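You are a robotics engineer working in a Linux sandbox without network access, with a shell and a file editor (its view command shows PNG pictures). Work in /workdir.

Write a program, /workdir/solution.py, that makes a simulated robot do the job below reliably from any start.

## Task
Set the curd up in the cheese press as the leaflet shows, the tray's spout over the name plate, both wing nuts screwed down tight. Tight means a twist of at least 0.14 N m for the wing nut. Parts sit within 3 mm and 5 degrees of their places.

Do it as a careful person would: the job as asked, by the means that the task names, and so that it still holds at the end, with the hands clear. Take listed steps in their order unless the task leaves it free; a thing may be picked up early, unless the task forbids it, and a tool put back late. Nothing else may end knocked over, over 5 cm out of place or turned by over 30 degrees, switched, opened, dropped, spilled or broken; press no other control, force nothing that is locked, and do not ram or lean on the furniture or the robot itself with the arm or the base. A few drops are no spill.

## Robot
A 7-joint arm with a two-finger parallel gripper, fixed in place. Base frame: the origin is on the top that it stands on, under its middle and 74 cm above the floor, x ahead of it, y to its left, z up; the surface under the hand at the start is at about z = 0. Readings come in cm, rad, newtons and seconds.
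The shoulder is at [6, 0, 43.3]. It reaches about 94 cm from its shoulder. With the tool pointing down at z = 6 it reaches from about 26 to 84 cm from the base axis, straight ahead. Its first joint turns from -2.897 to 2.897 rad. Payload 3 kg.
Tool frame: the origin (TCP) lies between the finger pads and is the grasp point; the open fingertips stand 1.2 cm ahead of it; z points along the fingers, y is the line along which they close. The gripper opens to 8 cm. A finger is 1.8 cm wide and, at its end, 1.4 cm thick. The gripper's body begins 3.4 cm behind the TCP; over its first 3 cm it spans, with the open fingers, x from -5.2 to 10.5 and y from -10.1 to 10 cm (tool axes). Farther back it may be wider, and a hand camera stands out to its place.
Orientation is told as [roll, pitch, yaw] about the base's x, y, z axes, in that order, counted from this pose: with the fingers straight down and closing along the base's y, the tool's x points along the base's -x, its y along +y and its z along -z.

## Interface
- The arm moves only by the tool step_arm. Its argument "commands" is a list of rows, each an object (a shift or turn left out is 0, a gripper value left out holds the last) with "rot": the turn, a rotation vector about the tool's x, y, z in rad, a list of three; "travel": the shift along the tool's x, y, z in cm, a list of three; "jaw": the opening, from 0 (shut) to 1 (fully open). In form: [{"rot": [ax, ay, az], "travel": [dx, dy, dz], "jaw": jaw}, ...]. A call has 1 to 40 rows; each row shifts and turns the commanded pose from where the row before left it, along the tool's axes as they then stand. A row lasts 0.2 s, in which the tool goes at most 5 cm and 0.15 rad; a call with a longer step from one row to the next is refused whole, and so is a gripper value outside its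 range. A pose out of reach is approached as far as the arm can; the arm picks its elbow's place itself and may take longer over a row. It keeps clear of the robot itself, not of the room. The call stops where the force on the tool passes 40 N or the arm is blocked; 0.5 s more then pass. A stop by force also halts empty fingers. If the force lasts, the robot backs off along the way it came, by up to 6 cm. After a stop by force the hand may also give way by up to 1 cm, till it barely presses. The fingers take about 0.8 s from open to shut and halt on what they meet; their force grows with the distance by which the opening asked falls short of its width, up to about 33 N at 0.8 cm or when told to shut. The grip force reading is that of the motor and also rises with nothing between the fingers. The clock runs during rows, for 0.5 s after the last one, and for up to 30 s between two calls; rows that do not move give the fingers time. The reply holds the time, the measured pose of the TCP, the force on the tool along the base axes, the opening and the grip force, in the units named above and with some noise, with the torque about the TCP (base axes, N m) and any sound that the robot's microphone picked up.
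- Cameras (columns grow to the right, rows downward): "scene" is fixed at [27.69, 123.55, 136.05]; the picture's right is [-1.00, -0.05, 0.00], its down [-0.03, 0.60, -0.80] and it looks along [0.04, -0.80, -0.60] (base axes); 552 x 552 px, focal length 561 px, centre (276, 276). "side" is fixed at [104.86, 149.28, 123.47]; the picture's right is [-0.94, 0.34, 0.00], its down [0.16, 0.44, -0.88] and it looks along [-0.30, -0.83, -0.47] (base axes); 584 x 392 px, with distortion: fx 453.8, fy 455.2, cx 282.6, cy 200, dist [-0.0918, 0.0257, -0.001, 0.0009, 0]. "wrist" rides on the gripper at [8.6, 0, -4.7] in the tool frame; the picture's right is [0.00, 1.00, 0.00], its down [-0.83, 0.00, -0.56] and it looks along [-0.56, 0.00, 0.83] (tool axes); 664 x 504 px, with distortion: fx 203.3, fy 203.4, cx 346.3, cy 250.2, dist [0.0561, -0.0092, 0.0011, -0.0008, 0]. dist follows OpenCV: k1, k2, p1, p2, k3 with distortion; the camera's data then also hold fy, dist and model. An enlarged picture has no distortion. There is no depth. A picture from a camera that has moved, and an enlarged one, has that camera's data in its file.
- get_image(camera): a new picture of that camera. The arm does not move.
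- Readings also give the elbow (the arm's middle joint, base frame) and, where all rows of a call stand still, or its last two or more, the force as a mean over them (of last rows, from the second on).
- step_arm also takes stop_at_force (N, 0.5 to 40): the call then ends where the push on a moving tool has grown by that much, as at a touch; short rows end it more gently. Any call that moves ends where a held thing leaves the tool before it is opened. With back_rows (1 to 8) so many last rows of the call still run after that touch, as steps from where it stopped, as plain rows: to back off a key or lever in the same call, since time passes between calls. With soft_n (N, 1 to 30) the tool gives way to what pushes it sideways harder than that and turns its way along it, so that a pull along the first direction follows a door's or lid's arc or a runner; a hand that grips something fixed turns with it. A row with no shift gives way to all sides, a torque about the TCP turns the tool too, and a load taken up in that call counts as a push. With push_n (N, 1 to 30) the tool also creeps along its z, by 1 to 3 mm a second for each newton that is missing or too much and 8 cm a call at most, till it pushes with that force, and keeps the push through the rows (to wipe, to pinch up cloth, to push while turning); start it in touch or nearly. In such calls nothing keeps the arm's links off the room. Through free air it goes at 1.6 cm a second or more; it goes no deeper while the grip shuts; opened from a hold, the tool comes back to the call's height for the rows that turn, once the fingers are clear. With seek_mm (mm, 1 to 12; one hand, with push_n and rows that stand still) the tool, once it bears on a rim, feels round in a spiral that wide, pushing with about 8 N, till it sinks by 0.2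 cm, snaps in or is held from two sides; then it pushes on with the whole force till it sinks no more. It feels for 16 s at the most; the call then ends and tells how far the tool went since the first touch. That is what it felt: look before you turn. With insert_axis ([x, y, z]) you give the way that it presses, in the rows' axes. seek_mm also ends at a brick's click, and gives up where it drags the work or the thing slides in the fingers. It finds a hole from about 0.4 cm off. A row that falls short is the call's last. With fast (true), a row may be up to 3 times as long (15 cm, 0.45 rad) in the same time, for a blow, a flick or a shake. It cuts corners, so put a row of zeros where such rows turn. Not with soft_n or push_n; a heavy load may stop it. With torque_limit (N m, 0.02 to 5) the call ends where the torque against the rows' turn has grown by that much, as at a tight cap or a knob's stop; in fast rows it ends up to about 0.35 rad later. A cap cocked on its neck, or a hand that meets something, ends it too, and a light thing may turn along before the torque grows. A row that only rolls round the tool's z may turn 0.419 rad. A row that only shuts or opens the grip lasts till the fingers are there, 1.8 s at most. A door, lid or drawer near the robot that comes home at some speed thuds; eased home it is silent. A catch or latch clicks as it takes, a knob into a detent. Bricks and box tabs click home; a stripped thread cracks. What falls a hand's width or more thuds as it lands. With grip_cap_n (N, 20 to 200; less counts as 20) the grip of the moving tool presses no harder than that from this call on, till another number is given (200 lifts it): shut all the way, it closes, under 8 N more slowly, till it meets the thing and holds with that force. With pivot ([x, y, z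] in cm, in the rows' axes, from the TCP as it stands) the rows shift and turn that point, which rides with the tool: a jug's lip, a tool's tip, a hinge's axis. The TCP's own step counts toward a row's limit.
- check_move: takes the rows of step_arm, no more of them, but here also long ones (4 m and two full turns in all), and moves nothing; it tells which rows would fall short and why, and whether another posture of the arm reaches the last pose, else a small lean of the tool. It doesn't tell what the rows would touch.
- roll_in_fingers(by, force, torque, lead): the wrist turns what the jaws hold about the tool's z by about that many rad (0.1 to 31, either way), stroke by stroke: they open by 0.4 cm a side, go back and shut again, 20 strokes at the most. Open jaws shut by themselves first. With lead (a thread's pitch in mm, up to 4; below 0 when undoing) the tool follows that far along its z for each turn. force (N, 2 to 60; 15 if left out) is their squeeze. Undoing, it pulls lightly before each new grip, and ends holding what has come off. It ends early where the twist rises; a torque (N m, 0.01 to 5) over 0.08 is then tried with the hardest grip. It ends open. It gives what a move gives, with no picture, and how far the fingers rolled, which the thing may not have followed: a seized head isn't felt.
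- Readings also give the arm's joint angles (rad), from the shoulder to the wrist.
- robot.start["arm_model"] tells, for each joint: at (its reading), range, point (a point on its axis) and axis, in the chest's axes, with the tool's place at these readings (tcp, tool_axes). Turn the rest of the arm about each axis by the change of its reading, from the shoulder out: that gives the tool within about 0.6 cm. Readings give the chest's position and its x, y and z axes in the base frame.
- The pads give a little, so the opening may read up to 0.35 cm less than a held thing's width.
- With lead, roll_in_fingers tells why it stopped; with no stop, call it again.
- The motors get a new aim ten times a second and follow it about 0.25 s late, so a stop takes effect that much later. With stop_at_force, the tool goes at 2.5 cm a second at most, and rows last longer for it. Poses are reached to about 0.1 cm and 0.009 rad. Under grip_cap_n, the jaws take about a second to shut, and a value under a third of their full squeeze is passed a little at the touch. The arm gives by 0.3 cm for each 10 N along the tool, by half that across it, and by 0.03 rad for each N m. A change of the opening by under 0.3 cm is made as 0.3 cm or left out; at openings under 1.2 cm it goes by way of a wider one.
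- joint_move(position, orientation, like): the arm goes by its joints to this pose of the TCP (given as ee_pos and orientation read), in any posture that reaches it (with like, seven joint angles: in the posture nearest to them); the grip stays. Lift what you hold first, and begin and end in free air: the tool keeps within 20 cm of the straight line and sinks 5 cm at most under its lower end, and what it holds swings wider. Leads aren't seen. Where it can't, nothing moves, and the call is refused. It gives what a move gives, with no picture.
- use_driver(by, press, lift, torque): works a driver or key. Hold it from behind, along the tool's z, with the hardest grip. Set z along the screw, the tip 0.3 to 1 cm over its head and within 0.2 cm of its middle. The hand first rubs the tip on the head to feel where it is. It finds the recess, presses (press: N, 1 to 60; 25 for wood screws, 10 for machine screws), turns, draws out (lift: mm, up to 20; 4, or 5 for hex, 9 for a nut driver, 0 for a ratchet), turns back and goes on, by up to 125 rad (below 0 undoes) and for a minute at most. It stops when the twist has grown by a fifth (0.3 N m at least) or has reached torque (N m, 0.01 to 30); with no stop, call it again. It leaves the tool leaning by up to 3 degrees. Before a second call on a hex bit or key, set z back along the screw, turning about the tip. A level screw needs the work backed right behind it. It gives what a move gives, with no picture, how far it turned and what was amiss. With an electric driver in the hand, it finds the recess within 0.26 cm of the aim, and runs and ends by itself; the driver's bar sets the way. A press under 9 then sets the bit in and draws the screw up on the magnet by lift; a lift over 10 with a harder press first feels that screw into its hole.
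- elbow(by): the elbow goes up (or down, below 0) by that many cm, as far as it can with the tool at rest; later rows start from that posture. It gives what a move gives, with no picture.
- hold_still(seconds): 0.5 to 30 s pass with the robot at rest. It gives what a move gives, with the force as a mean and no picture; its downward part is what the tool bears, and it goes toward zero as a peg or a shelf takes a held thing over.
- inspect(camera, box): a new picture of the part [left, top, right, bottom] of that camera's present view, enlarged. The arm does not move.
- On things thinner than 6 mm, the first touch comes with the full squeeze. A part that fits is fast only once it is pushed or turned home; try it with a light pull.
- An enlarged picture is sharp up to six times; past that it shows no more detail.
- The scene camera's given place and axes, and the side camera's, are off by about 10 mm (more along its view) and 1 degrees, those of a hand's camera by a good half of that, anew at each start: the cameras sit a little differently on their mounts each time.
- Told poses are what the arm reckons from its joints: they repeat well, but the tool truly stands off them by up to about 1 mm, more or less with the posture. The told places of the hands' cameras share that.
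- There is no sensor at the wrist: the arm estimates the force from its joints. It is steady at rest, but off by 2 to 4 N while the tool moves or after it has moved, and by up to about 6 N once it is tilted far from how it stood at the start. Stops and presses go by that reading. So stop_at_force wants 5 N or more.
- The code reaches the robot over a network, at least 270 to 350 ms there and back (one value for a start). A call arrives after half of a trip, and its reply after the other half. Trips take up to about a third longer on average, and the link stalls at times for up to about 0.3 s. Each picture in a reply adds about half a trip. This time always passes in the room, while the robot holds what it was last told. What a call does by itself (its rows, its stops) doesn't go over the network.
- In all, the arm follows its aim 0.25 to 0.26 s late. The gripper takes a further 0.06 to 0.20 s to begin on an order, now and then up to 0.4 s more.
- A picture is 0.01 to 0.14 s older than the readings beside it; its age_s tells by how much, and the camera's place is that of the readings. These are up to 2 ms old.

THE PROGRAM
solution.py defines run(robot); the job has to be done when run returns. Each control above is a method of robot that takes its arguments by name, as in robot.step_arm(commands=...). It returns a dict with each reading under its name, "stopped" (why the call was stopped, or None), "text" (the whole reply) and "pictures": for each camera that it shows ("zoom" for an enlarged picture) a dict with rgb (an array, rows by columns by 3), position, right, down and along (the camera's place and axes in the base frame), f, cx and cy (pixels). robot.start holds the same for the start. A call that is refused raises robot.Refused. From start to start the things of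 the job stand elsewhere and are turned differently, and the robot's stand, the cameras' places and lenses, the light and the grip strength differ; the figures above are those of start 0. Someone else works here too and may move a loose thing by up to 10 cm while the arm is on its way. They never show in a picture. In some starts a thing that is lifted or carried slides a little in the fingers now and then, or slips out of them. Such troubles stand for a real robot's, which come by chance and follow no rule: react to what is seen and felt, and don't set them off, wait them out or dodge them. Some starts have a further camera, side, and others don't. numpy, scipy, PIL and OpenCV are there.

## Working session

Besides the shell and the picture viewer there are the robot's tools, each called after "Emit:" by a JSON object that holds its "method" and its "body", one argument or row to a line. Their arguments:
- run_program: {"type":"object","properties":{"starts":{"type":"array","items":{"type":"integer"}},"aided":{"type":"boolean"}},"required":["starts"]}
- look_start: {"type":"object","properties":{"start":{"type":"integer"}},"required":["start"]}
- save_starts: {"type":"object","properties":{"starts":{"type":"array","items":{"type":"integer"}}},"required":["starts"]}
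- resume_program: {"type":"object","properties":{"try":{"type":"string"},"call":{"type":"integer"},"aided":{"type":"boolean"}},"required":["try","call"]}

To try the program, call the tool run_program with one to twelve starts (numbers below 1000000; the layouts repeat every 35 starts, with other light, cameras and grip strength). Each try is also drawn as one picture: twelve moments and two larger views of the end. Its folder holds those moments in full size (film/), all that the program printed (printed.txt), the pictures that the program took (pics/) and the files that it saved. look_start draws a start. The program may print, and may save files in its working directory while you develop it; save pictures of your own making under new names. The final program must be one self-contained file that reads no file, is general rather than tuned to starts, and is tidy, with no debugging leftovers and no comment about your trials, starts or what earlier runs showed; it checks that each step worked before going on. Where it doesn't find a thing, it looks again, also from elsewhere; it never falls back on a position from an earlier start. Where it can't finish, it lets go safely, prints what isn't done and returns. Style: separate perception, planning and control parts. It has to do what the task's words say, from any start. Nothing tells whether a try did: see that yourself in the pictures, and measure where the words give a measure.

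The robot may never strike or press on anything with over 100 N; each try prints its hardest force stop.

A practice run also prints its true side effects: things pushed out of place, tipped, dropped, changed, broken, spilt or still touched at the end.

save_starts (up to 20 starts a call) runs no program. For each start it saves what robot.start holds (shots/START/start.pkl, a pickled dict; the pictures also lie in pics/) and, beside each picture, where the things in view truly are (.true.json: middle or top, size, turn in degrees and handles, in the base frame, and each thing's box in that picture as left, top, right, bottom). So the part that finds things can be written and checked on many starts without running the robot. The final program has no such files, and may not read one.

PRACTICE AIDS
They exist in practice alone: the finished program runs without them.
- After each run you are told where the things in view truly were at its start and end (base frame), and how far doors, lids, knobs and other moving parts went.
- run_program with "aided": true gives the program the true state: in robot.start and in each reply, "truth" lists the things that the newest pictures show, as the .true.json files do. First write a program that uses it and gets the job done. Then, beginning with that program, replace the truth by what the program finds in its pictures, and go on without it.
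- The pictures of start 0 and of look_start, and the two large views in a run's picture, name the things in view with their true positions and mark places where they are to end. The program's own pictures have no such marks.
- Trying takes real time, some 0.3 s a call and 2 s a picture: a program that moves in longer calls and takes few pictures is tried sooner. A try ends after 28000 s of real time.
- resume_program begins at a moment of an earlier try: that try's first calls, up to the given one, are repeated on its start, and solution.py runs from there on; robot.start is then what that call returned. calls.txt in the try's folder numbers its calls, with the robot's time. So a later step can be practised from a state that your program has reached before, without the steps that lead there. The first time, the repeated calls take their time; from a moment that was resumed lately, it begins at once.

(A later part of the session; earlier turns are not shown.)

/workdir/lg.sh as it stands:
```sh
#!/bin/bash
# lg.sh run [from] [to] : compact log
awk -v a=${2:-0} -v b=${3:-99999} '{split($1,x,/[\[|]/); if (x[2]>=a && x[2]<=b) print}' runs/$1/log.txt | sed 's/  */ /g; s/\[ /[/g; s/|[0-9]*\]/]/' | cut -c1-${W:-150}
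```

Emit:
{"method": "run_program", "body": {
  "starts": [96,97,98,99,100,101,102,103,104,70]
}}

```text
start 96: the program ran to its end; ended at 1336 s after 685 calls; force stops 0; side effects: none; picture: runs/038_start96/film.png
truly, at the start (base frame, cm): whey tray middle [72.3, 14.7, 2.3], turned -135.0 degrees; drained curd middle [67.7, 29.1, 3.6], turned 71.0 degrees; cheese mould middle [61.3, 20.7, 4.5], turned -133.0 degrees; follower disc middle [60.7, 39.3, 2.6], turned -93.0 degrees; pressure block middle [41.5, -23.1, 2.6], turned -52.0 degrees; press crossbar middle [42.6, 18.0, 1.9], turned -155.0 degrees; press spring middle [61.6, -2.9, 2.6], turned 7.0 degrees; thick washer middle [42.1, -7.4, 2.3], turned -135.0 degrees; press spring middle [54.5, -10.4, 2.6], turned -96.0 degrees; thick washer middle [37.1, -12.4, 2.3], turned -135.0 degrees; wing nut middle [48.2, 13.2, 2.1], turned 44.0 degrees; wing nut middle [29.0, -7.1, 2.3], turned -135.0 degrees; cheese press bed middle [53.4, 5.3, 9.7], turned -135.0 degrees; grey dairy board middle [52.0, 6.7, 1.3], turned -135.0 degrees; yellow t-shirt middle [61.0, -25.0, 3.2], its own corners (two of the hem, then the upper outer ends) [[56.5, -20.9, 0.2], [60.7, -24.3, 0.1], [56.3, -34.5, 0.1], [63.0, -15.9, 0.1]], the middle of its top edge [66.3, -31.5, 0.3], 19% lying open
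truly, at the end (base frame, cm): whey tray middle [52.4, 6.2, 4.8], turned -135.0 degrees; drained curd middle [53.5, 5.3, 6.5], turned -135.0 degrees; cheese mould middle [53.4, 5.3, 7.4], turned -46.0 degrees; follower disc middle [53.4, 5.3, 10.5], turned -47.0 degrees; pressure block middle [53.4, 5.3, 11.3], turned 62.0 degrees; press crossbar middle [53.3, 5.3, 13.4], turned -135.0 degrees; press spring middle [59.3, 11.2, 15.5], turned 81.0 degrees; thick washer middle [59.4, 11.3, 17.1], turned -155.0 degrees; press spring middle [47.3, -0.7, 15.5], turned -68.0 degrees; thick washer middle [47.3, -0.6, 17.1], turned 152.0 degrees; wing nut middle [59.4, 11.3, 18.5], turned 119.0 degrees; wing nut middle [47.3, -0.7, 18.5], turned 42.0 degrees; cheese press bed middle [53.4, 5.3, 9.7], turned -135.0 degrees; grey dairy board middle [52.0, 6.7, 1.3], turned -135.0 degrees; cheese press leaflet middle [93.2, 5.9, 13.3], turned -139.0 degrees

start 97: the program ran to its end; ended at 1640 s after 878 calls; force stops 0; side effects: none; picture: runs/038_start97/film.png
truly, at the start (base frame, cm): whey tray middle [31.7, 62.0, 2.3], turned -164.0 degrees; drained curd middle [35.2, 75.1, 3.6], turned -127.0 degrees; cheese mould middle [13.1, 56.4, 4.5], turned 99.0 degrees; follower disc middle [12.7, 77.0, 2.4], turned -15.0 degrees; pressure block middle [40.4, 10.0, 2.6], turned -152.0 degrees; press crossbar middle [16.9, 40.2, 1.9], turned -98.0 degrees; press spring middle [38.3, 22.0, 2.6], turned 32.0 degrees; thick washer middle [30.0, 24.5, 2.3], turned -90.0 degrees; press spring middle [45.0, 30.6, 0.8], turned 91.0 degrees; thick washer middle [30.0, 17.5, 2.3], turned -90.0 degrees; wing nut middle [22.3, 6.7, 1.0], turned 104.0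 degrees; wing nut middle [20.5, 15.5, 2.3], turned -90.0 degrees; yellow t-shirt middle [55.8, 25.5, 3.2], its own corners (two of the hem, then the upper outer ends) [[49.7, 25.2, 0.2], [55.1, 25.7, 0.1], [59.2, 15.4, 0.1], [50.8, 33.3, 0.1]], the middle of its top edge [64.1, 24.6, 0.3], 19% lying open; folded green t-shirt middle [54.5, -7.0, 3.1], turned 91.0 degrees; folded blue t-shirt middle [53.5, -7.4, 1.0], turned 89.0 degrees
truly, at the end (base frame, cm): whey tray middle [27.9, 41.6, 4.8], turned -90.0 degrees; drained curd middle [29.0, 41.5, 6.5], turned 51.0 degrees; cheese mould middle [29.0, 41.5, 7.4], turned 39.0 degrees; follower disc middle [29.0, 41.6, 10.5], turned 134.0 degrees; pressure block middle [29.0, 41.5, 11.3], turned -143.0 degrees; press crossbar middle [29.0, 41.6, 13.4], turned 90.0 degrees; press spring middle [29.0, 50.1, 15.5], turned -54.0 degrees; thick washer middle [29.0, 33.1, 17.1], turned -91.0 degrees; press spring middle [29.0, 33.1, 15.5], turned 8.0 degrees; thick washer middle [29.0, 50.0, 17.1], turned -134.0 degrees; wing nut middle [29.0, 33.0, 18.5], turned -91.0 degrees; wing nut middle [29.0, 50.0, 18.5], turned 2.0 degrees; cheese press bed middle [29.0, 41.5, 9.7], turned -90.0 degrees; grey dairy board middle [27.0, 41.5, 1.3], turned -90.0 degrees; cheese press leaflet middle [57.8, 62.1, 13.3], turned -93.0 degrees

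start 98: the program ran to its end; ended at 1049 s after 622 calls; force stops 1, the hardest at 40 N; side effects: none; picture: runs/038_start98/film.png
truly, at the start (base frame, cm): whey tray middle [40.8, 56.5, 2.3], turned -90.0 degrees; drained curd middle [40.2, 69.5, 3.6], turned 178.0 degrees; cheese mould middle [18.5, 54.2, 4.5], turned -29.0 degrees; follower disc middle [16.2, 67.1, 2.8], turned -23.0 degrees; pressure block middle [51.2, 6.2, 1.8], turned 98.0 degrees; press crossbar middle [16.2, 39.9, 1.9], turned 136.0 degrees; press spring middle [46.9, 31.3, 2.6], turned 148.0 degrees; thick washer middle [35.0, 19.5, 2.3], turned -90.0 degrees; press spring middle [46.4, 17.9, 2.6], turned -14.0 degrees; thick washer middle [35.0, 12.5, 2.3], turned -90.0 degrees; wing nut middle [30.3, 10.6, 2.1], turned 90.0 degrees; wing nut middle [25.5, 10.5, 2.3], turned -90.0 degrees; cheese press bed middle [34.0, 36.5, 9.7], turned -90.0 degrees; grey dairy board middle [32.0, 36.5, 1.3], turned -90.0 degrees
truly, at the end (base frame, cm): whey tray middle [32.8, 36.4, 4.8], turned -90.0 degrees; drained curd middle [34.0, 36.5, 6.5], turned 44.0 degrees; cheese mould middle [34.0, 36.6, 7.4], turned -62.0 degrees; follower disc middle [34.0, 36.5, 10.5], turned -169.0 degrees; pressure block middle [34.0, 36.4, 11.3], turned 162.0 degrees; press crossbar middle [34.0, 36.5, 13.4], turned 90.0 degrees; press spring middle [33.9, 45.0, 15.5], turned 53.0 degrees; thick washer middle [34.0, 28.0, 17.1], turned 15.0 degrees; wing nut middle [34.0, 45.0, 18.7], turned 33.0 degrees; wing nut middle [29.4, 7.3, 2.3], turned -91.0 degrees; cheese press bed middle [34.0, 36.5, 9.7], turned -90.0 degrees; grey dairy board middle [32.0, 36.5, 1.3],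 turned -90.0 degrees; yellow t-shirt middle [60.8, 20.5, 3.2], its own corners (two of the hem, then the upper outer ends) [[54.7, 20.2, 0.2], [60.1, 20.8, 0.1], [64.2, 10.4, 0.1], [55.8, 28.3, 0.1]], the middle of its top edge [69.1, 19.6, 0.3], 19% lying open; folded green t-shirt middle [59.5, -12.0, 3.1], turned 91.0 degrees; folded blue t-shirt middle [58.5, -12.4, 1.0], turned 89.0 degrees

start 99: the program ran to its end; ended at 1368 s after 734 calls; force stops 0; side effects: none; picture: runs/038_start99/film.png
truly, at the start (base frame, cm): whey tray middle [35.8, 61.5, 2.3], turned -90.0 degrees; drained curd middle [29.7, 74.7, 3.6], turned 119.0 degrees; cheese mould middle [21.7, 61.8, 4.5], turned -179.0 degrees; follower disc middle [13.6, 71.2, 2.8], turned -156.0 degrees; pressure block middle [45.0, 9.3, 2.0], turned -162.0 degrees; press crossbar middle [8.9, 51.9, 1.3], turned 95.0 degrees; press spring middle [41.3, 30.9, 2.6], turned -170.0 degrees; thick washer middle [30.0, 24.5, 2.3], turned -90.0 degrees; press spring middle [44.8, 45.3, 0.8], turned -90.0 degrees; thick washer middle [30.0, 17.5, 2.3], turned -90.0 degrees; wing nut middle [37.5, 8.5, 2.0], turned 38.0 degrees; wing nut middle [20.5, 15.5, 2.3], turned -90.0 degrees; yellow t-shirt middle [55.8, 25.5, 3.2], its own corners (two of the hem, then the upper outer ends) [[49.7, 25.2, 0.2], [55.1, 25.7, 0.1], [59.2, 15.4, 0.1], [50.8, 33.3, 0.1]], the middle of its top edge [64.1, 24.6, 0.3], 19% lying open; folded green t-shirt middle [54.5, -7.0, 3.1], turned 91.0 degrees; folded blue t-shirt middle [53.5, -7.4, 1.0], turned 89.0 degrees
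truly, at the end (base frame, cm): whey tray middle [27.9, 41.5, 4.8], turned -90.0 degrees; drained curd middle [29.0, 41.4, 6.5], turned -90.0 degrees; cheese mould middle [28.9, 41.5, 7.4], turned -28.0 degrees; follower disc middle [29.1, 41.4, 10.5], turned 11.0 degrees; pressure block middle [29.1, 41.4, 11.3], turned -11.0 degrees; press crossbar middle [29.0, 41.4, 13.4], turned 90.0 degrees; press spring middle [29.0, 49.9, 15.5], turned -143.0 degrees; thick washer middle [29.0, 33.0, 17.1], turned -112.0 degrees; press spring middle [29.0, 33.0, 15.5], turned 83.0 degrees; thick washer middle [29.0, 49.9, 17.1], turned -94.0 degrees; wing nut middle [29.0, 33.0, 18.5], turned -2.0 degrees; wing nut middle [29.0, 50.0, 18.5], turned 90.0 degrees; cheese press bed middle [29.0, 41.5, 9.7], turned -90.0 degrees; grey dairy board middle [27.0, 41.5, 1.3], turned -90.0 degrees; cheese press leaflet middle [58.8, 58.7, 13.3], turned -89.0 degrees

start 100: the program ran to its end; ended at 1405 s after 740 calls; force stops 1, the hardest at 40 N; side effects: none; picture: runs/038_start100/film.png
truly, at the start (base frame, cm): whey tray middle [40.8, 56.5, 2.3], turned -90.0 degrees; drained curd middle [36.8, 66.5, 3.6], turned -80.0 degrees; cheese mould middle [21.7, 57.7, 4.5], turned -137.0 degrees; follower disc middle [14.1, 69.3, 2.3], turned 59.0 degrees; pressure block middle [46.8, 6.3, 2.6], turned 165.0 degrees; press crossbar middle [17.9, 34.4, 1.9], turned 43.0 degrees; press spring middle [46.6, 32.8, 2.6], turned -165.0 degrees; thick washer middle [35.0, 19.5, 2.3], turned -90.0 degrees; press spring middle [45.5, 43.0, 2.6], turned -88.0 degrees; thick washer middle [35.0, 12.5, 2.3], turned -90.0 degrees; wing nut middle [37.6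, 7.7, 2.1], turned -4.0 degrees; wing nut middle [26.5, 7.2, 2.1], turned 160.0 degrees; cheese press bed middle [34.0, 36.5, 9.7], turned -90.0 degrees; grey dairy board middle [32.0, 36.5, 1.3], turned -90.0 degrees
truly, at the end (base frame, cm): whey tray middle [32.8, 36.5, 4.8], turned -90.0 degrees; drained curd middle [34.0, 36.5, 6.5], turned 0.0 degrees; cheese mould middle [34.1, 36.6, 7.4], turned 119.0 degrees; follower disc middle [34.1, 36.5, 10.5], turned 176.0 degrees; pressure block middle [34.1, 36.5, 11.3], turned 44.0 degrees; press crossbar middle [34.0, 36.5, 13.4], turned -90.0 degrees; press spring middle [34.0, 28.0, 15.5], turned 148.0 degrees; thick washer middle [34.0, 28.0, 17.1], turned -10.0 degrees; press spring middle [34.0, 45.1, 15.5], turned 8.0 degrees; thick washer middle [34.0, 45.0, 17.1], turned 17.0 degrees; wing nut middle [34.0, 28.0, 18.5], turned 21.0 degrees; wing nut middle [34.0, 45.0, 18.5], turned 90.0 degrees; cheese press bed middle [34.0, 36.5, 9.7], turned -90.0 degrees; grey dairy board middle [32.0, 36.5, 1.3], turned -90.0 degrees; cheese press leaflet middle [61.8, 54.1, 13.3], turned -89.0 degrees

start 101: the program ran to its end; ended at 1446 s after 787 calls; force stops 0; side effects: none; picture: runs/038_start101/film.png
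truly, at the start (base frame, cm): whey tray middle [40.8, 61.5, 2.3], turned -90.0 degrees; drained curd middle [34.0, 72.2, 3.6], turned 35.0 degrees; cheese mould middle [26.7, 58.9, 4.5], turned 11.0 degrees; follower disc middle [13.4, 67.7, 2.2], turned 8.0 degrees; pressure block middle [47.8, 15.7, 2.6], turned 55.0 degrees; press crossbar middle [16.1, 42.7, 1.9], turned -167.0 degrees; press spring middle [45.4, 45.6, 2.6], turned 178.0 degrees; thick washer middle [35.0, 24.5, 2.3], turned -90.0 degrees; press spring middle [30.5, 26.6, 2.6], turned 146.0 degrees; thick washer middle [35.0, 17.5, 2.3], turned -90.0 degrees; wing nut middle [29.1, 9.0, 2.0], turned 64.0 degrees; wing nut middle [25.5, 15.5, 2.3], turned -90.0 degrees; cheese press bed middle [34.0, 41.5, 9.7], turned -90.0 degrees; grey dairy board middle [32.0, 41.5, 1.3], turned -90.0 degrees
truly, at the end (base frame, cm): whey tray middle [32.8, 41.5, 4.8], turned -90.0 degrees; drained curd middle [34.1, 41.6, 6.5], turned 34.0 degrees; cheese mould middle [34.0, 41.5, 7.4], turned 11.0 degrees; follower disc middle [33.9, 41.5, 10.5], turned -35.0 degrees; pressure block middle [33.9, 41.6, 11.3], turned 164.0 degrees; press crossbar middle [34.0, 41.5, 13.4], turned 90.0 degrees; press spring middle [34.0, 50.0, 15.5], turned -164.0 degrees; thick washer middle [33.9, 50.0, 17.1], turned 178.0 degrees; press spring middle [33.9, 33.0, 15.5], turned -98.0 degrees; thick washer middle [33.9, 33.0, 17.1], turned -135.0 degrees; wing nut middle [34.0, 50.0, 18.5], turned -93.0 degrees; wing nut middle [34.0, 33.0, 18.5], turned -90.0 degrees; cheese press bed middle [34.0, 41.5, 9.7], turned -90.0 degrees; grey dairy board middle [32.0, 41.5, 1.3], turned -90.0 degrees; cheese press leaflet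 middle [60.4, 64.3, 13.3], turned -87.0 degrees

start 102: the program ran to its end; ended at 1510 s after 801 calls; force stops 0; side effects: none; picture: runs/038_start102/film.png
truly, at the start (base frame, cm): whey tray middle [35.8, 63.8, 2.3], turned -170.0 degrees; drained curd middle [27.0, 77.0, 3.2], turned 178.0 degrees; cheese mould middle [23.5, 59.2, 4.5], turned -74.0 degrees; follower disc middle [10.1, 74.6, 2.5], turned -144.0 degrees; pressure block middle [40.6, 12.6, 2.6], turned 142.0 degrees; press crossbar middle [10.0, 40.4, 1.6], turned -83.0 degrees; press spring middle [24.6, 21.3, 2.6], turned -8.0 degrees; thick washer middle [30.0, 24.5, 2.3], turned -90.0 degrees; press spring middle [42.5, 46.0, 2.6], turned -148.0 degrees; thick washer middle [30.0, 17.5, 2.3], turned -90.0 degrees; wing nut middle [30.7, 11.5, 2.1], turned 61.0 degrees; wing nut middle [21.5, 12.4, 2.1], turned 147.0 degrees; yellow t-shirt middle [55.8, 25.5, 3.2], its own corners (two of the hem, then the upper outer ends) [[49.7, 25.2, 0.2], [55.1, 25.7, 0.1], [59.2, 15.4, 0.1], [50.8, 33.3, 0.1]], the middle of its top edge [64.1, 24.6, 0.3], 19% lying open; folded green t-shirt middle [54.5, -7.0, 3.1], turned 91.0 degrees; folded blue t-shirt middle [53.5, -7.4, 1.0], turned 89.0 degrees; cheese press bed middle [29.0, 41.5, 9.7], turned -90.0 degrees
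truly, at the end (base frame, cm): whey tray middle [27.8, 41.5, 4.8], turned -91.0 degrees; drained curd middle [29.1, 41.5, 6.5], turned -90.0 degrees; cheese mould middle [29.0, 41.6, 7.4], turned 61.0 degrees; follower disc middle [29.0, 41.5, 10.5], turned -84.0 degrees; pressure block middle [28.9, 41.6, 11.3], turned 3.0 degrees; press crossbar middle [29.0, 41.5, 13.4], turned 90.0 degrees; press spring middle [29.0, 33.0, 15.5], turned -5.0 degrees; thick washer middle [28.9, 50.0, 17.1], turned -114.0 degrees; press spring middle [29.0, 50.0, 15.5], turned -3.0 degrees; thick washer middle [29.0, 32.9, 17.1], turned -76.0 degrees; wing nut middle [29.0, 50.0, 18.5], turned -89.0 degrees; wing nut middle [29.0, 33.0, 18.5], turned 0.0 degrees; cheese press bed middle [29.0, 41.5, 9.7], turned -90.0 degrees; grey dairy board middle [27.0, 41.5, 1.3], turned -90.0 degrees; cheese press leaflet middle [57.6, 58.0, 13.3], turned -96.0 degrees

start 103: the program ran to its end; ended at 1368 s after 731 calls; force stops 0; side effects: none; picture: runs/038_start103/film.png
truly, at the start (base frame, cm): whey tray middle [72.5, 20.5, 2.3], turned 55.0 degrees; drained curd middle [80.3, 32.2, 3.6], turned -150.0 degrees; cheese mould middle [55.8, 32.0, 4.5], turned 142.0 degrees; follower disc middle [73.7, 42.6, 2.4], turned 130.0 degrees; pressure block middle [44.5, -19.0, 2.6], turned 73.0 degrees; press crossbar middle [41.7, 17.4, 1.9], turned -134.0 degrees; press spring middle [64.1, -6.2, 1.4], turned 173.0 degrees; thick washer middle [45.6, -3.9, 2.3], turned -135.0 degrees; press spring middle [43.7, -0.6, 2.6], turned -158.0 degrees; thick washer middle [40.7, -8.8, 2.3], turned -135.0 degrees; wing nut middle [37.6, -11.4, 2.1], turned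 -42.0 degrees; wing nut middle [32.5, -3.5, 2.3], turned -135.0 degrees; cheese press bed middle [56.9, 8.8, 9.7], turned -135.0 degrees; grey dairy board middle [55.5, 10.3, 1.3], turned -135.0 degrees
truly, at the end (base frame, cm): whey tray middle [56.1, 9.8, 4.8], turned -135.0 degrees; drained curd middle [57.0, 8.9, 6.5], turned 17.0 degrees; cheese mould middle [56.9, 8.9, 7.4], turned 11.0 degrees; follower disc middle [56.9, 8.8, 10.5], turned 161.0 degrees; pressure block middle [57.0, 8.8, 11.3], turned -88.0 degrees; press crossbar middle [57.0, 8.9, 13.4], turned -135.0 degrees; press spring middle [50.9, 2.9, 15.5], turned 37.0 degrees; thick washer middle [62.9, 14.8, 17.1], turned 3.0 degrees; press spring middle [62.9, 14.9, 15.5], turned 89.0 degrees; thick washer middle [50.9, 2.8, 17.1], turned -104.0 degrees; wing nut middle [62.9, 14.8, 18.5], turned -136.0 degrees; wing nut middle [50.9, 2.8, 18.5], turned 134.0 degrees; cheese press bed middle [56.9, 8.8, 9.7], turned -135.0 degrees; grey dairy board middle [55.5, 10.2, 1.3], turned -135.0 degrees; cheese press leaflet middle [93.9, 7.9, 13.3], turned -132.0 degrees

start 104: the program ran to its end; ended at 1629 s after 850 calls; force stops 0; side effects: none; picture: runs/038_start104/film.png
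truly, at the start (base frame, cm): whey tray middle [68.8, 25.2, 2.3], turned -135.0 degrees; drained curd middle [76.4, 35.9, 3.6], turned 64.0 degrees; cheese mould middle [56.6, 35.9, 4.5], turned -132.0 degrees; follower disc middle [66.7, 52.0, 1.6], turned 26.0 degrees; pressure block middle [39.9, -13.6, 2.6], turned 174.0 degrees; press crossbar middle [40.9, 30.8, 1.9], turned -13.0 degrees; press spring middle [46.0, -10.2, 1.4], turned 18.0 degrees; thick washer middle [38.5, 3.2, 2.3], turned -135.0 degrees; press spring middle [62.8, 14.6, 2.6], turned 42.0 degrees; thick washer middle [33.6, -1.8, 2.3], turned -135.0 degrees; wing nut middle [33.6, 8.1, 2.1], turned 9.0 degrees; wing nut middle [25.5, 3.5, 2.3], turned -135.0 degrees; yellow t-shirt middle [57.5, -14.4, 3.2], its own corners (two of the hem, then the upper outer ends) [[53.0, -10.3, 0.2], [57.2, -13.7, 0.1], [52.8, -23.9, 0.1], [59.4, -5.3, 0.1]], the middle of its top edge [62.7, -20.9, 0.3], 19% lying open; cheese press bed middle [49.9, 15.9, 9.7], turned -135.0 degrees; grey dairy board middle [48.4, 17.3, 1.3], turned -135.0 degrees; cheese press leaflet middle [82.5, 6.6, 13.3], turned -138.0 degrees
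truly, at the end (base frame, cm): whey tray middle [49.3, 16.7, 4.8], turned -136.0 degrees; drained curd middle [50.2, 15.9, 6.5], turned 112.0 degrees; cheese mould middle [50.2, 15.8, 7.4], turned -144.0 degrees; follower disc middle [50.2, 15.8, 10.5], turned 173.0 degrees; pressure block middle [50.2, 15.9, 11.3], turned 152.0 degrees; press crossbar middle [50.1, 15.9, 13.4], turned -137.0 degrees; press spring middle [56.3, 21.7, 15.5], turned -70.0 degrees; thick washer middle [43.9, 10.0, 17.1], turned -165.0 degrees; press spring middle [44.0, 10.1, 15.5], turned -100.0 degrees; thick washer middle [56.3, 21.7, 17.1], turned -174.0 degrees; wing nut middle [44.0, 10.0, 18.5], turned -137.0 degrees; wing nut middle [56.3, 21.7, 18.5], turned -90.0 degrees; cheese press bed middle [50.2, 15.8, 9.7], turned -137.0 degrees; grey dairy board middle [48.4, 17.3, 1.3], turned -135.0 degrees; cheese press leaflet middle [82.5, 6.6, 13.3], turned -138.0 degrees

start 70: the program ran to its end; ended at 1298 s after 673 calls; force stops 0; side effects: none; picture: runs/038_start70/film.png
truly, at the start (base frame, cm): whey tray middle [68.8, 11.1, 2.3], turned -135.0 degrees; drained curd middle [76.2, 19.5, 3.6], turned -150.0 degrees; cheese mould middle [50.8, 20.9, 4.5], turned 159.0 degrees; follower disc middle [58.8, 37.9, 2.5], turned -91.0 degrees; pressure block middle [59.8, -13.0, 1.4], turned -163.0 degrees; press crossbar middle [37.5, 12.7, 1.9], turned -82.0 degrees; press spring middle [43.4, -12.7, 2.6], turned -99.0 degrees; thick washer middle [38.5, -11.0, 2.3], turned -135.0 degrees; press spring middle [44.0, -22.1, 2.6], turned -79.0 degrees; thick washer middle [33.6, -15.9, 2.3], turned -135.0 degrees; wing nut middle [22.3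, -17.3, 2.1], turned 25.0 degrees; wing nut middle [25.5, -10.6, 2.3], turned -135.0 degrees; cheese press bed middle [49.9, 1.8, 9.7], turned -135.0 degrees; grey dairy board middle [48.4, 3.2, 1.3], turned -135.0 degrees; yellow t-shirt middle [57.5, -28.5, 3.2], its own corners (two of the hem, then the upper outer ends) [[53.0, -24.4, 0.2], [57.2, -27.8, 0.1], [52.8, -38.0, 0.1], [59.4, -19.4, 0.1]], the middle of its top edge [62.7, -35.0, 0.3], 19% lying open; cheese press leaflet middle [86.8, 2.8, 13.3], turned -135.0 degrees
truly, at the end (base frame, cm): whey tray middle [49.1, 2.6, 4.8], turned -135.0 degrees; drained curd middle [49.9, 1.8, 6.5], turned 92.0 degrees; cheese mould middle [50.0, 1.8, 7.4], turned -127.0 degrees; follower disc middle [50.0, 1.8, 10.5], turned -30.0 degrees; pressure block middle [50.0, 1.8, 11.3], turned -45.0 degrees; press crossbar middle [49.8, 1.8, 13.4], turned -135.0 degrees; press spring middle [55.9, 7.8, 15.5], turned 82.0 degrees; thick washer middle [43.9, -4.3, 17.1], turned -121.0 degrees; press spring middle [43.9, -4.2, 15.5], turned 7.0 degrees; thick washer middle [55.9, 7.7, 17.1], turned -86.0 degrees; wing nut middle [43.8, -4.2, 18.5], turned -135.0 degrees; wing nut middle [55.9, 7.8, 18.5], turned 120.0 degrees; cheese press bed middle [49.9, 1.8, 9.7], turned -135.0 degrees; grey dairy board middle [48.4, 3.2, 1.3], turned -135.0 degrees; cheese press leaflet middle [86.8, 2.8, 13.3], turned -135.0 degrees
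```

```bash
cd /workdir; for s in 96 97 99 100 101 102 103 104 70; do echo "== $s"; grep -h "Setback\|REFUSED\|UNLIKE\|REROUTE\|SHORT\|SEEK\|close \|left out\|While\|left the tool\|SOUND\|BAD\|lower False\|40 N\|Stopped" runs/038_start$s/log.txt | sed 's/  */ /g; s/\[ /[/g; s/|[0-9]*\]/]/' | cut -c1-170; done
```

```text
== 96
[69] STOP row 3: the held thing left the tool [67.72, 29.0, 4.53] [0.4, 0.5, 1.7]
[69] close True 5.8 5.01 3.2
[382] close False 3.8855654233051133 1.5 42.8
[384] Setback with the wing nut: the fingers did not close on the wing nut as they should
[528] UNLIKE [-0.02 0.01 -0. 2.69 0. 0.44 1.05] [0.47 0.01 -0.48 2.69 0.02 0.44 1.04] [47.28, -0.62, 23.01]
[650] STOP row 17: the held thing left the tool [59.41, 11.23, 19.41] [-2.0, 0.8, 1.0]
== 97
[71] close True 5.8 5.28 2.8
[294] SEEK [0.03 -0.16 -2.8 ] time: 516.2
[296] SEEK [0.07 0.05 -2.06] time: 523.7
[392] UNLIKE [0.7 -0.12 -0. 3.09 0.92 0.33 -2.59] [-0.56 -0.44 1.42 3.03 1.37 0.71 -2.85] [25.01, 14.41, 17.28]
[508] Setback with the wing nut: the wing nut is not where it was noted
[545] Setback with the wing nut: the wing nut is not where it was noted
[578] Setback with the wing nut: the wing nut is not where it was noted
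[614] UNLIKE [-1.28 0.36 1.18 3.04 0.02 0.33 -2.9 ] [-1.15 0.28 1.18 3.03 0.37 0.35 -3.14] [26.81, 7.67, 13.81]
[615] UNLIKE [-0.83 0.52 0.63 3.05 -0.09 0.09 -2.94] [-0.91 0.56 0.55 3.02 -0.58 0.12 -2.6 ] [23.8, 6.57, 8.83]
[627] REFUSED joint_move it found no way there; nothing moved [24.4 16.2 23.3]
[628] REROUTE at [24.05 7.23 9.72] [-1. 0.55 0.66 3.04 -0.44 0.14 -2.66] to [16.63 64.49 6.67] [1.33 1.13 0.01 1.22 0.31 1.24 -3.17] miss 57.8
[629] REFUSED joint_move it found no way there; nothing moved [24.4 16. 23.4]
[630] REROUTE at [24.06 7.22 9.71] [-1. 0.55 0.66 3.04 -0.44 0.14 -2.66] to [16.63 64.49 6.67] [1.33 1.13 0.01 1.22 0.31 1.24 -3.17] miss 57.8
[631] REFUSED joint_move it found no way there; nothing moved [24.4 16. 23.4]
[632] Setback with the wing nut: the arm fell short of a pose
[633] REFUSED joint_move it found no way there; nothing moved [25.1 16.2 24.1]
[634] REROUTE at [24.06 7.22 9.71] [-1. 0.55 0.66 3.04 -0.44 0.14 -2.66] to [23.19 66.55 6.71] [1.2 1.16 0.01 1.18 0.49 1.14 -2.89] miss 59.4
[635] REFUSED joint_move it found no way there; nothing moved [25.1 16.2 24.1]
[636] REROUTE at [24.06 7.22 9.71] [-1. 0.55 0.66 3.04 -0.44 0.14 -2.66] to [23.19 66.55 6.71] [1.2 1.16 0.01 1.18 0.49 1.14 -2.89] miss 59.4
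[637] REFUSED joint_move it found no way there; nothing moved [25.1 16.2 24.1]
[638] Setback with the wing nut: the arm fell short of a pose
[639] REFUSED joint_move it found no way there; nothing moved [25.1 16.2 24.1]
[640] REROUTE at [24.06 7.22 9.71] [-1. 0.55 0.66 3.04 -0.44 0.14 -2.66] to [17.19 64.55 6.71] [1.28 1.03 0.02 1.43 0.55 1. -2.91] miss 57.8
[688] close False 4.124395867542417 0.28 45.0
[690] Setback with the wing nut: the fingers did not close on the wing nut as they should
[808] UNLIKE [0.96 0. 0. 2.72 0. 0.42 1.05] [0.61 0. 0.35 2.72 -0.01 0.41 1.05] [29.07, 32.95, 22.34]
[860] STOP row 15: the held thing left the tool [29.15, 50.01, 19.26] [-0.6, -0.3, -1.2]
== 99
[74] STOP row 2: the held thing left the tool [29.65, 74.59, 4.55] [-1.2, 0.9, -0.9]
[74] close True 5.8 4.74 2.8
[285] SEEK [0. -0.17 -1.95] time: 489.0
[314] REFUSED joint_move it found no way there; nothing moved [29.7 32.6 27.9]
[528] REFUSED joint_move it found no way there; nothing moved [39.5 11.6 11.1]
[529] REROUTE at [39.37 11.29 11.17] [1.78 1.72 -1.33 2.28 1.4 1.9 2.07] to [39.52 11.6 6.1 ] [0.33 0.65 0. 2.28 0.02 0.9 -3.13] miss 5.1
[532] REFUSED joint_move it found no way there; nothing moved [39.5 11.6 26.1]
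[535] REFUSED joint_move it found no way there; nothing moved [39.5 11.6 8.6]
[536] REROUTE at [38.75 10.66 8.72] [1.72 1.72 -1.28 2.22 1.39 1.93 2.07] to [39.52 11.6 6.1 ] [0.33 0.65 0. 2.28 0.02 0.9 -3.13] miss 2.9
[539] REFUSED joint_move it found no way there; nothing moved [39.5 11.6 23.6]
[542] REFUSED joint_move it found no way there; nothing moved [39.5 11.6 8.6]
[543] Setback with the wing nut: the arm fell short of a pose
[546] REFUSED joint_move it found no way there; nothing moved [39.5 11.3 23.6]
[559] UNLIKE [1.41 0.03 -0. 2.63 -0.84 0.56 -1.01] [1.04 0.03 0.37 2.63 -0.86 0.57 -0.99] [15.53, 41.21, 23.53]
[672] UNLIKE [0.96 0. 0. 2.72 0. 0.42 1.05] [0.5 0. 0.46 2.72 -0. 0.41 1.05] [28.92, 32.92, 22.38]
== 100
[69] close True 5.8 5.33 2.8
[70] STOP row 3: the held thing left the tool [36.87, 66.52, 5.59] [1.7, 0.0, -0.8]
[72] STOP row 4: the held thing left the tool [36.87, 66.41, 9.06] [1.2, -0.4, -2.5]
[143] STOP the held thing left the tool [13.98, 69.36, 14.86] [1.4, 0.5, -0.5]
[145] Setback with the follower: the part has slipped from the fingers
[294] SEEK [-0.01 0.11 -4.68] time: 537.2
[394] Setback with the washer: the washer was not lifted
[612] STOP row 6: the force on the tool passed its limit at 40 N (the readings are from after the sto [34.19, 28.0, 19.91] [-0.2, -0.6, -1.4]
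[667] UNLIKE [0.78 -0.01 0. 2.74 -0. 0.41 1.05] [0.43 -0.01 0.35 2.74 0.02 0.41 1.03] [34.15, 28.02, 22.45]
== 101
[72] close True 5.8 5.3 2.1
[104] Setback with the mould: the mould has gone from under the hand
[328] SEEK [0.06 -0.17 -1.95] time: 579.7
[526] REFUSED joint_move it found no way there; nothing moved [26.9 16.8 26.7]
[527] REROUTE at [27.3 10.94 19. ] [2.66 0.54 -1.68 3.03 0.65 0.62 1.87] to [34.13 33. 22.1 ] [0.85 0.11 -0. 2.54 0.23 0.61 -2.49] miss 23.3
[528] REFUSED joint_move it found no way there; nothing moved [27.3 10.9 39. ]
[529] REROUTE at [27.29 10.94 19.02] [2.66 0.55 -1.68 3.03 0.66 0.62 1.87] to [34.13 33. 22.1 ] [0.85 0.11 -0. 2.54 0.23 0.61 -2.49] miss 23.3
[530] REFUSED joint_move it found no way there; nothing moved [27.3 10.9 39. ]
[531] Setback with the wing nut: the arm fell short of a pose
[532] REFUSED joint_move it found no way there; nothing moved [27.3 10.9 19. ]
[534] REFUSED joint_move it found no way there; nothing moved [31. 7.5 14.1]
== 102
[74] STOP row 2: the held thing left the tool [26.96, 77.22, 4.58] [-0.4, -1.0, 1.1]
[74] close True 5.8 5.25 3.0
[212] Setback with the crossbar: the crossbar has gone from under the hand
[322] SEEK [-0.16 -0.03 -4.73] time: 565.0
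[358] SEEK [-0.01 0.11 -2.03] time: 626.5
[426] UNLIKE [0.54 -0.12 0.11 3.04 0.09 0.22 -1.01] [0.17 -0.13 0.56 3.04 0.32 0.23 -1.17] [30.01, 17.39, 19.23]
[462] REFUSED joint_move it found no way there; nothing moved [39.6 11.6 11. ]
[463] REROUTE at [38.88 11.47 11.04] [1.8 1.72 -1.33 2.29 1.4 1.91 2.07] to [39.56 11.64 5.95] [0.33 0.64 0. 2.3 0.02 0.86 -3.13] miss 5.1
[466] REFUSED joint_move it found no way there; nothing moved [39.6 11.6 26. ]
[469] REFUSED joint_move it found no way there; nothing moved [39.6 11.6 8.5]
[470] REROUTE at [38.82 10.55 8.69] [1.73 1.72 -1.28 2.24 1.41 1.91 2.07] to [39.56 11.64 5.95] [0.33 0.64 0. 2.3 0.02 0.86 -3.13] miss 3.0
[473] REFUSED joint_move it found no way there; nothing moved [39.6 11.6 23.5]
[476] REFUSED joint_move it found no way there; nothing moved [39.6 11.6 8.5]
[477] Setback with the wing nut: the arm fell short of a pose
[480] REFUSED joint_move it found no way there; nothing moved [39.6 11.4 23.5]
[493] UNLIKE [1.41 0.03 -0. 2.63 -0.85 0.56 -1.01] [1.04 0.04 0.36 2.63 -0.87 0.57 -0.99] [15.53, 41.29, 23.45]
[608] close False 2.084047306328572 1.36 34.2
[610] Setback with the wing nut: the fingers did not close on the wing nut as they should
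[653] REFUSED joint_move it found no way there; nothing moved [39.4 11.6 11.2]
[746] UNLIKE [0.96 0. 0. 2.72 0. 0.42 1.05] [0.5 0. 0.46 2.72 -0.01 0.42 1.06] [28.95, 32.97, 22.41]
== 103
[34] Setback with the tray: the tray has gone from under the hand
[98] STOP row 2: the held thing left the tool [80.35, 32.22, 4.47] [-0.1, 0.4, 0.0]
[98] close True 5.8 5.12 3.5
[326] SEEK [-0.11 0.12 -2.82] time: 575.0
[328] SEEK [0.01 0.03 -1.96] time: 581.1
[388] Setback with the washer: the washer was not lifted
== 104
[51] Setback with the tray: the seat is not seen where it was
[120] close True 5.8 5.28 2.4
[126] UNLIKE [0.34 0.21 -0.01 2.3 0.04 0.9 -3.07] [0.26 0.64 0.16 1.71 0.15 0.62 -0.93] [70.55, 29.48, 24.62]
[126] STOP the held thing left the tool [70.55, 29.48, 24.62] [0.3, -1.9, 1.4]
[126] SOUND ['heard: thud']
[128] Setback with the curd: the part has slipped from the fingers
[158] close True 5.8 5.28 2.0
[182] STOP row 2: the held thing left the tool [71.18, 28.21, 4.47] [1.6, -1.2, -0.3]
[183] close True 5.8 5.28 1.5
[192] STOP row 1: the held thing left the tool [50.25, 15.87, 11.19] [0.6, 0.2, -0.1]
[401] STOP the held thing left the tool [63.06, 14.48, 14.17] [-1.2, -1.5, 0.7]
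[403] Setback with the spring: the part has slipped from the fingers
[509] REFUSED joint_move it found no way there; nothing moved [33.7 -1.7 39.2]
[574] UNLIKE [0.52 0.36 -0.21 3.05 0.07 -0.11 -0.53] [0.46 0.36 -0.04 3.04 0.47 -0.11 -0.83] [27.89, 4.03, 9.24]
[575] UNLIKE [0.45 0.51 -0.14 3.06 0.04 -0.27 -0.5 ] [0.26 0.53 0.17 3.03 0.55 -0.29 -0.89] [25.58, 3.66, 6.78]
[670] UNLIKE [0.32 -0.22 -0.04 3.04 0. 0.37 0.14] [-0.08 -0.24 0.48 3.03 0.33 0.39 -0.07] [33.59, 8.37, 20.98]
[786] UNLIKE [0.26 -0.02 0. 2.75 0. 0.41 1.05] [-0.17 -0.02 0.43 2.75 0.02 0.41 1.03] [43.96, 10.02, 22.46]
== 70
[71] close True 5.8 5.35 2.3
[269] Setback with the spring: the spring has gone from under the hand
[411] REFUSED joint_move it found no way there; nothing moved [40.6 -18. 30.9]
[413] REFUSED joint_move it found no way there; nothing moved [37. -4.4 33.7]
[416] REFUSED joint_move it found no way there; nothing moved [62.6 1.9 44.4]
[418] UNLIKE [0.14 0.02 -0.03 2.28 0.21 0.91 -2.12] [0.51 0.02 -0.41 2.28 0.22 0.92 -2.13] [55.93, 7.68, 34.25]
```

```bash
cd /workdir && grep -n "STEP" runs/038_start98/log.txt | cut -c1-60; W=190 ./lg.sh 038_start98 240 700 | head -90
```

```text
3:[25|48] STEP tray 0  cpu 15
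11:[57|103] STEP curd 0  cpu 23
20:[87|158] STEP mould 0  cpu 28
34:[156|276] STEP follower 0  cpu 44
43:[189|334] STEP block 0  cpu 50
51:[225|398] STEP crossbar 0  cpu 55
66:[294|520] STEP spring -1  cpu 71
74:[325|574] STEP spring 1  cpu 76
82:[364|637] STEP washer -1  cpu 81
90:[401|696] STEP washer 1  cpu 86
98:[434|748] STEP wing nut -1  cpu 90
115:[539|953] STEP wing nut 1  cpu 103
[240] Setback with the crossbar: the crossbar was not lifted
[246] press [34. 36.46 -0.1 ] -90.1 0.71
[258] SURVEY ['cro[-3. -18.]', 'spr[19. 12.]', 'spr[5. 13.]', 'was[17. 1.]', 'was[24. 1.]', 'win[26. -4.]', 'win[26. -9.]']
[262] exam crossbar at [-3.34 -17.78 1.84] axis [0.04 -0.03 1. ] [0.59, 0.73]
[262] plan seat=True 1.0+0.2 tilt 3>0 lean 0 grip [0. 0. 1.7] w 2.4 cpu 1
[274] hand 0.57 d [0.01 0.01 0.07] rot [-0.2 0.2 -0.1] w 2.39
[278] hand 0.60 d [0.06 -0.01 0.01] rot [-0.1 0.4 0.1] w 2.39
[278] seat shift [0.03 -0.01 0. ]
[286] hand 0.60 d [0.01 -0. 0.03] rot [0.1 0.1 0. ] w 2.36
[288] lower True [0.04 0.04 -0.04] drop 0.0 F [0.1 -1.6 0.2]
[294] seat check crossbar: 0.69 off [0.03 0.03 -0.03] tilt 0.4 ok
[294] STEP spring -1 cpu 71
[298] exam spring at [18.58 12.42 2.66] axis [0. 0. 1.] [0.75, 0.75]
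[298] plan seat=True 0.1+0.5 tilt 0>0 lean 0 grip [0. 0. 2.2] w 1.6 cpu 1
[309] hand 0.77 d [0. 0. 0.] rot [0. 0. 0.] w 1.52
[314] hand 0.78 d [0. 0. 0.] rot [0. 0. 0.] w 1.48
[314] seat shift [-0.01 -0. 0. ]
[318] lower True [-0.06 -0.02 -0.09] drop 0.0 F [0.3 -2.5 1.5]
[325] seat check spring: 0.95 off [-0.06 -0.08 -0.14] tilt 0.2 ok
[325] STEP spring 1 cpu 76
[331] exam spring at [5.16 12.88 2.68] axis [0. 0. 1.] [0.78, 0.74]
[331] plan seat=True 0.1+0.2 tilt 15>15 lean 0 grip [0.08 0. 2.19] w 1.6 cpu 0
[343] hand 0.96 d [0. 0. 0.] rot [0. 0. 0.] w 1.48
[348] hand 0.94 d [0. 0. 0.] rot [0. 0. 0.] w 1.48
[348] seat shift [-0.01 0.01 0. ]
[356] lower True [0.01 -0.01 -0.02] drop 0.0 F [0.3 -2. 3.1]
[364] seat check spring: 0.84 off [0.01 0.03 -0.01] tilt 0.3 ok
[364] STEP washer -1 cpu 81
[370] exam washer at [16.99 0.99 2.27] axis [0. -0. 1.] [0.85, 0.87]
[370] plan seat=True 0.6+0.2 tilt 0>0 lean 0 grip [0. 0. 0.7] w 2.4 cpu 0
[382] hand 0.82 d [0.02 0.01 0. ] rot [-0.2 0.4 0. ] w 2.28
[387] hand 0.88 d [-0.01 -0. -0. ] rot [0.2 -0. -0. ] w 2.28
[387] seat shift [-0.07 0. 0. ]
[395] lower True [-0.02 0.02 -0.08] drop 0.0 F [1. -2.1 3.3]
[401] seat check washer: 0.94 off [-0.06 -0.07 -0.02] tilt 0.1 ok
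[401] STEP washer 1 cpu 86
[407] exam washer at [23.98 1.01 2.32] axis [0. -0. 1.] [0.76, 0.89]
[407] plan seat=True 1.3+0.2 tilt 0>0 lean 0 grip [0. 0. 0.7] w 2.4 cpu 0
[419] hand 0.80 d [-0.03 0.01 0.01] rot [0.1 0.2 -0. ] w 2.28
[424] hand 0.97 d [-0.01 0. 0.01] rot [0. -0.2 -0. ] w 2.28
[424] seat shift [0.02 -0.01 0. ]
[428] lower True [0.01 0.01 -0.12] drop 0.0 F [0.1 -1.2 2.7]
[434] seat check washer: 0.90 off [0.07 -0.01 -0.03] tilt 0.8 ok
[434] STEP wing nut -1 cpu 90
[441] exam wing nut at [25.63 -3.69 2.11] axis [0. 1. -0.] [0.9, 0.89]
[441] plan seat=False 2.4+0.5 tilt 45>39 lean 6 grip [-0.17 0.55 1.56] w 4.1 cpu 2
[452] hand 0.93 d [-0.03 0.02 0.13] rot [0.2 0.1 -0. ] w 3.91
[456] hand 0.92 d [-0.01 -0. 0.01] rot [0. 0.2 0.2] w 3.91
[466] exam wing nut at [29.95 10.02 2.32] axis [0. -0. 1.] [0.81, 0.67]
[466] plan seat=True 0.7+0.2 tilt 0>0 lean 0 grip [0. 0. 1.55] w 1.6 cpu 0
[477] hand 0.81 d [0.05 0.01 0.06] rot [-0.4 0.2 0.3] w 1.6
[480] hand 0.81 d [0.01 -0.01 -0. ] rot [-0.5 -0. 0.4] w 1.6
[480] seat shift [0. 0.01 0. ]
[486] STOP row 6: F [33.9, 44.99, 19.81] [2.0, -0.4, 1.6]
[486] lower True [-0.07 0.01 0.2 ] drop 0.0 F [2. -0.4 1.6]
[488] STOP row 4: F [34.07, 45.05, 19.75] [1.9, -1.9, 2.4]
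[488] thread True -0.06 [1.9 -1.9 2.4] [0.22 0.05 0.1 ]
[497] nut -1 z 18.11 d [-0.04 -0.05 -0.03] dyaw -3 sup 0.82 q [0.31 0.45 0.66 2.27 -0.51 0.57 -2.27]
[519] nut -1 z 17.80 d [-0.01 -0. 0. ] dyaw -0 sup 0.82 q [0.33 0.45 0.65 2.27 -0.51 0.57 -2.27]
[537] nut -1 z 17.54 d [0.02 0. -0.01] dyaw -5 sup 0.82 q [0.34 0.45 0.64 2.27 -0.52 0.56 -2.25]
[539] STEP wing nut 1 cpu 103
[544] exam wing nut at [25.98 -8.49 2.31] axis [0. -0. 1.] [0.74, 0.7]
[544] plan seat=True 3.9+0.2 tilt 10>10 lean 0 grip [-0.15 0. 1.54] w 1.6 cpu 0
[555] hand 0.82 d [0.03 -0. 0.06] rot [-0.3 0.1 0.4] w 1.6
[558] REFUSED joint_move it found no way there; nothing moved [30. 13.2 26.6]
[559] REROUTE at [29.45 7.54 19.8 ] [2.54 0.65 -1.66 3.03 0.78 0.64 1.61] to [34.02 27.84 22.01] [0.83 -0.01 -0.03 2.78 0.5 0.31 -1.5 ] miss 22.9
[560] REFUSED joint_move it found no way there; nothing moved [29.4 7.5 27.3]
[561] REROUTE at [29.48 7.54 19.79] [2.54 0.65 -1.65 3.03 0.78 0.64 1.61] to [34.02 27.84 22.01] [0.83 -0.01 -0.03 2.78 0.5 0.31 -1.5 ] miss 22.9
[562] REFUSED joint_move it found no way there; nothing moved [29.5 7.5 27.3]
[563] Setback with the wing nut: the arm fell short of a pose
[564] REFUSED joint_move it found no way there; nothing moved [29.5 7.5 45.9]
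[565] REROUTE at [29.48 7.54 19.79] [2.54 0.65 -1.65 3.03 0.78 0.64 1.61] to [21.95 58.45 5.94] [1.3 0.84 0. 1.85 0.03 0.52 -2.92] miss 53.3
[566] REFUSED joint_move it found no way there; nothing moved [29.5 7.5 45.9]
[567] REROUTE at [29.48 7.54 19.79] [2.54 0.65 -1.65 3.03 0.78 0.64 1.61] to [21.95 58.45 5.94] [1.3 0.84 0. 1.85 0.03 0.52 -2.92] miss 53.3
[568] REFUSED joint_move it found no way there; nothing moved [29.5 7.5 45.9]
[569] Setback with the wing nut: the arm fell short of a pose
[570] REFUSED joint_move it found no way there; nothing moved [29.5 7.5 43.4]
[571] REROUTE at [29.48 7.54 19.79] [2.54 0.65 -1.65 3.03 0.78 0.64 1.61] to [21.94 58.47 5.94] [1.29 0.84 0.01 1.86 0.09 0.49 -2.45] miss 53.3
[572] REFUSED joint_move it found no way there; nothing moved [29.5 7.5 43.4]
[573] REROUTE at [29.48 7.54 19.79] [2.54 0.65 -1.65 3.03 0.78 0.64 1.61] to [21.94 58.47 5.94] [1.29 0.84 0.01 1.86 0.09 0.49 -2.45] miss 53.3
[574] REFUSED joint_move it found no way there; nothing moved [29.5 7.5 43.4]
[575] Setback with the wing nut: the arm fell short of a pose
[576] REFUSED joint_move it found no way there; nothing moved [29.5 7.5 48.4]
[577] REROUTE at [29.48 7.54 19.79] [2.54 0.65 -1.65 3.03 0.78 0.64 1.61] to [21.99 58.51 5.94] [1.31 0.82 -0.01 1.94 -0.04 0.31 0.29] miss 53.3
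[578] REFUSED joint_move it found no way there; nothing moved [29.5 7.5 48.4]
[579] REROUTE at [29.48 7.54 19.79] [2.54 0.65 -1.65 3.03 0.78 0.64 1.61] to [21.99 58.51 5.94] [1.31 0.82 -0.01 1.94 -0.04 0.31 0.29] miss 53.3
[580] REFUSED joint_move it found no way there; nothing moved [29.5 7.5 48.4]
[581] Setback with the wing nut: the arm fell short of a pose
[582] REFUSED joint_move it found no way there; nothing moved [29.5 7.5 48.4]
[583] REROUTE at [29.48 7.54 19.79] [2.54 0.65 -1.65 3.03 0.78 0.64 1.61] to [21.97 58.52 5.94] [1.29 0.82 0.01 1.94 0.04 0.31 -0.31] miss 53.4
```

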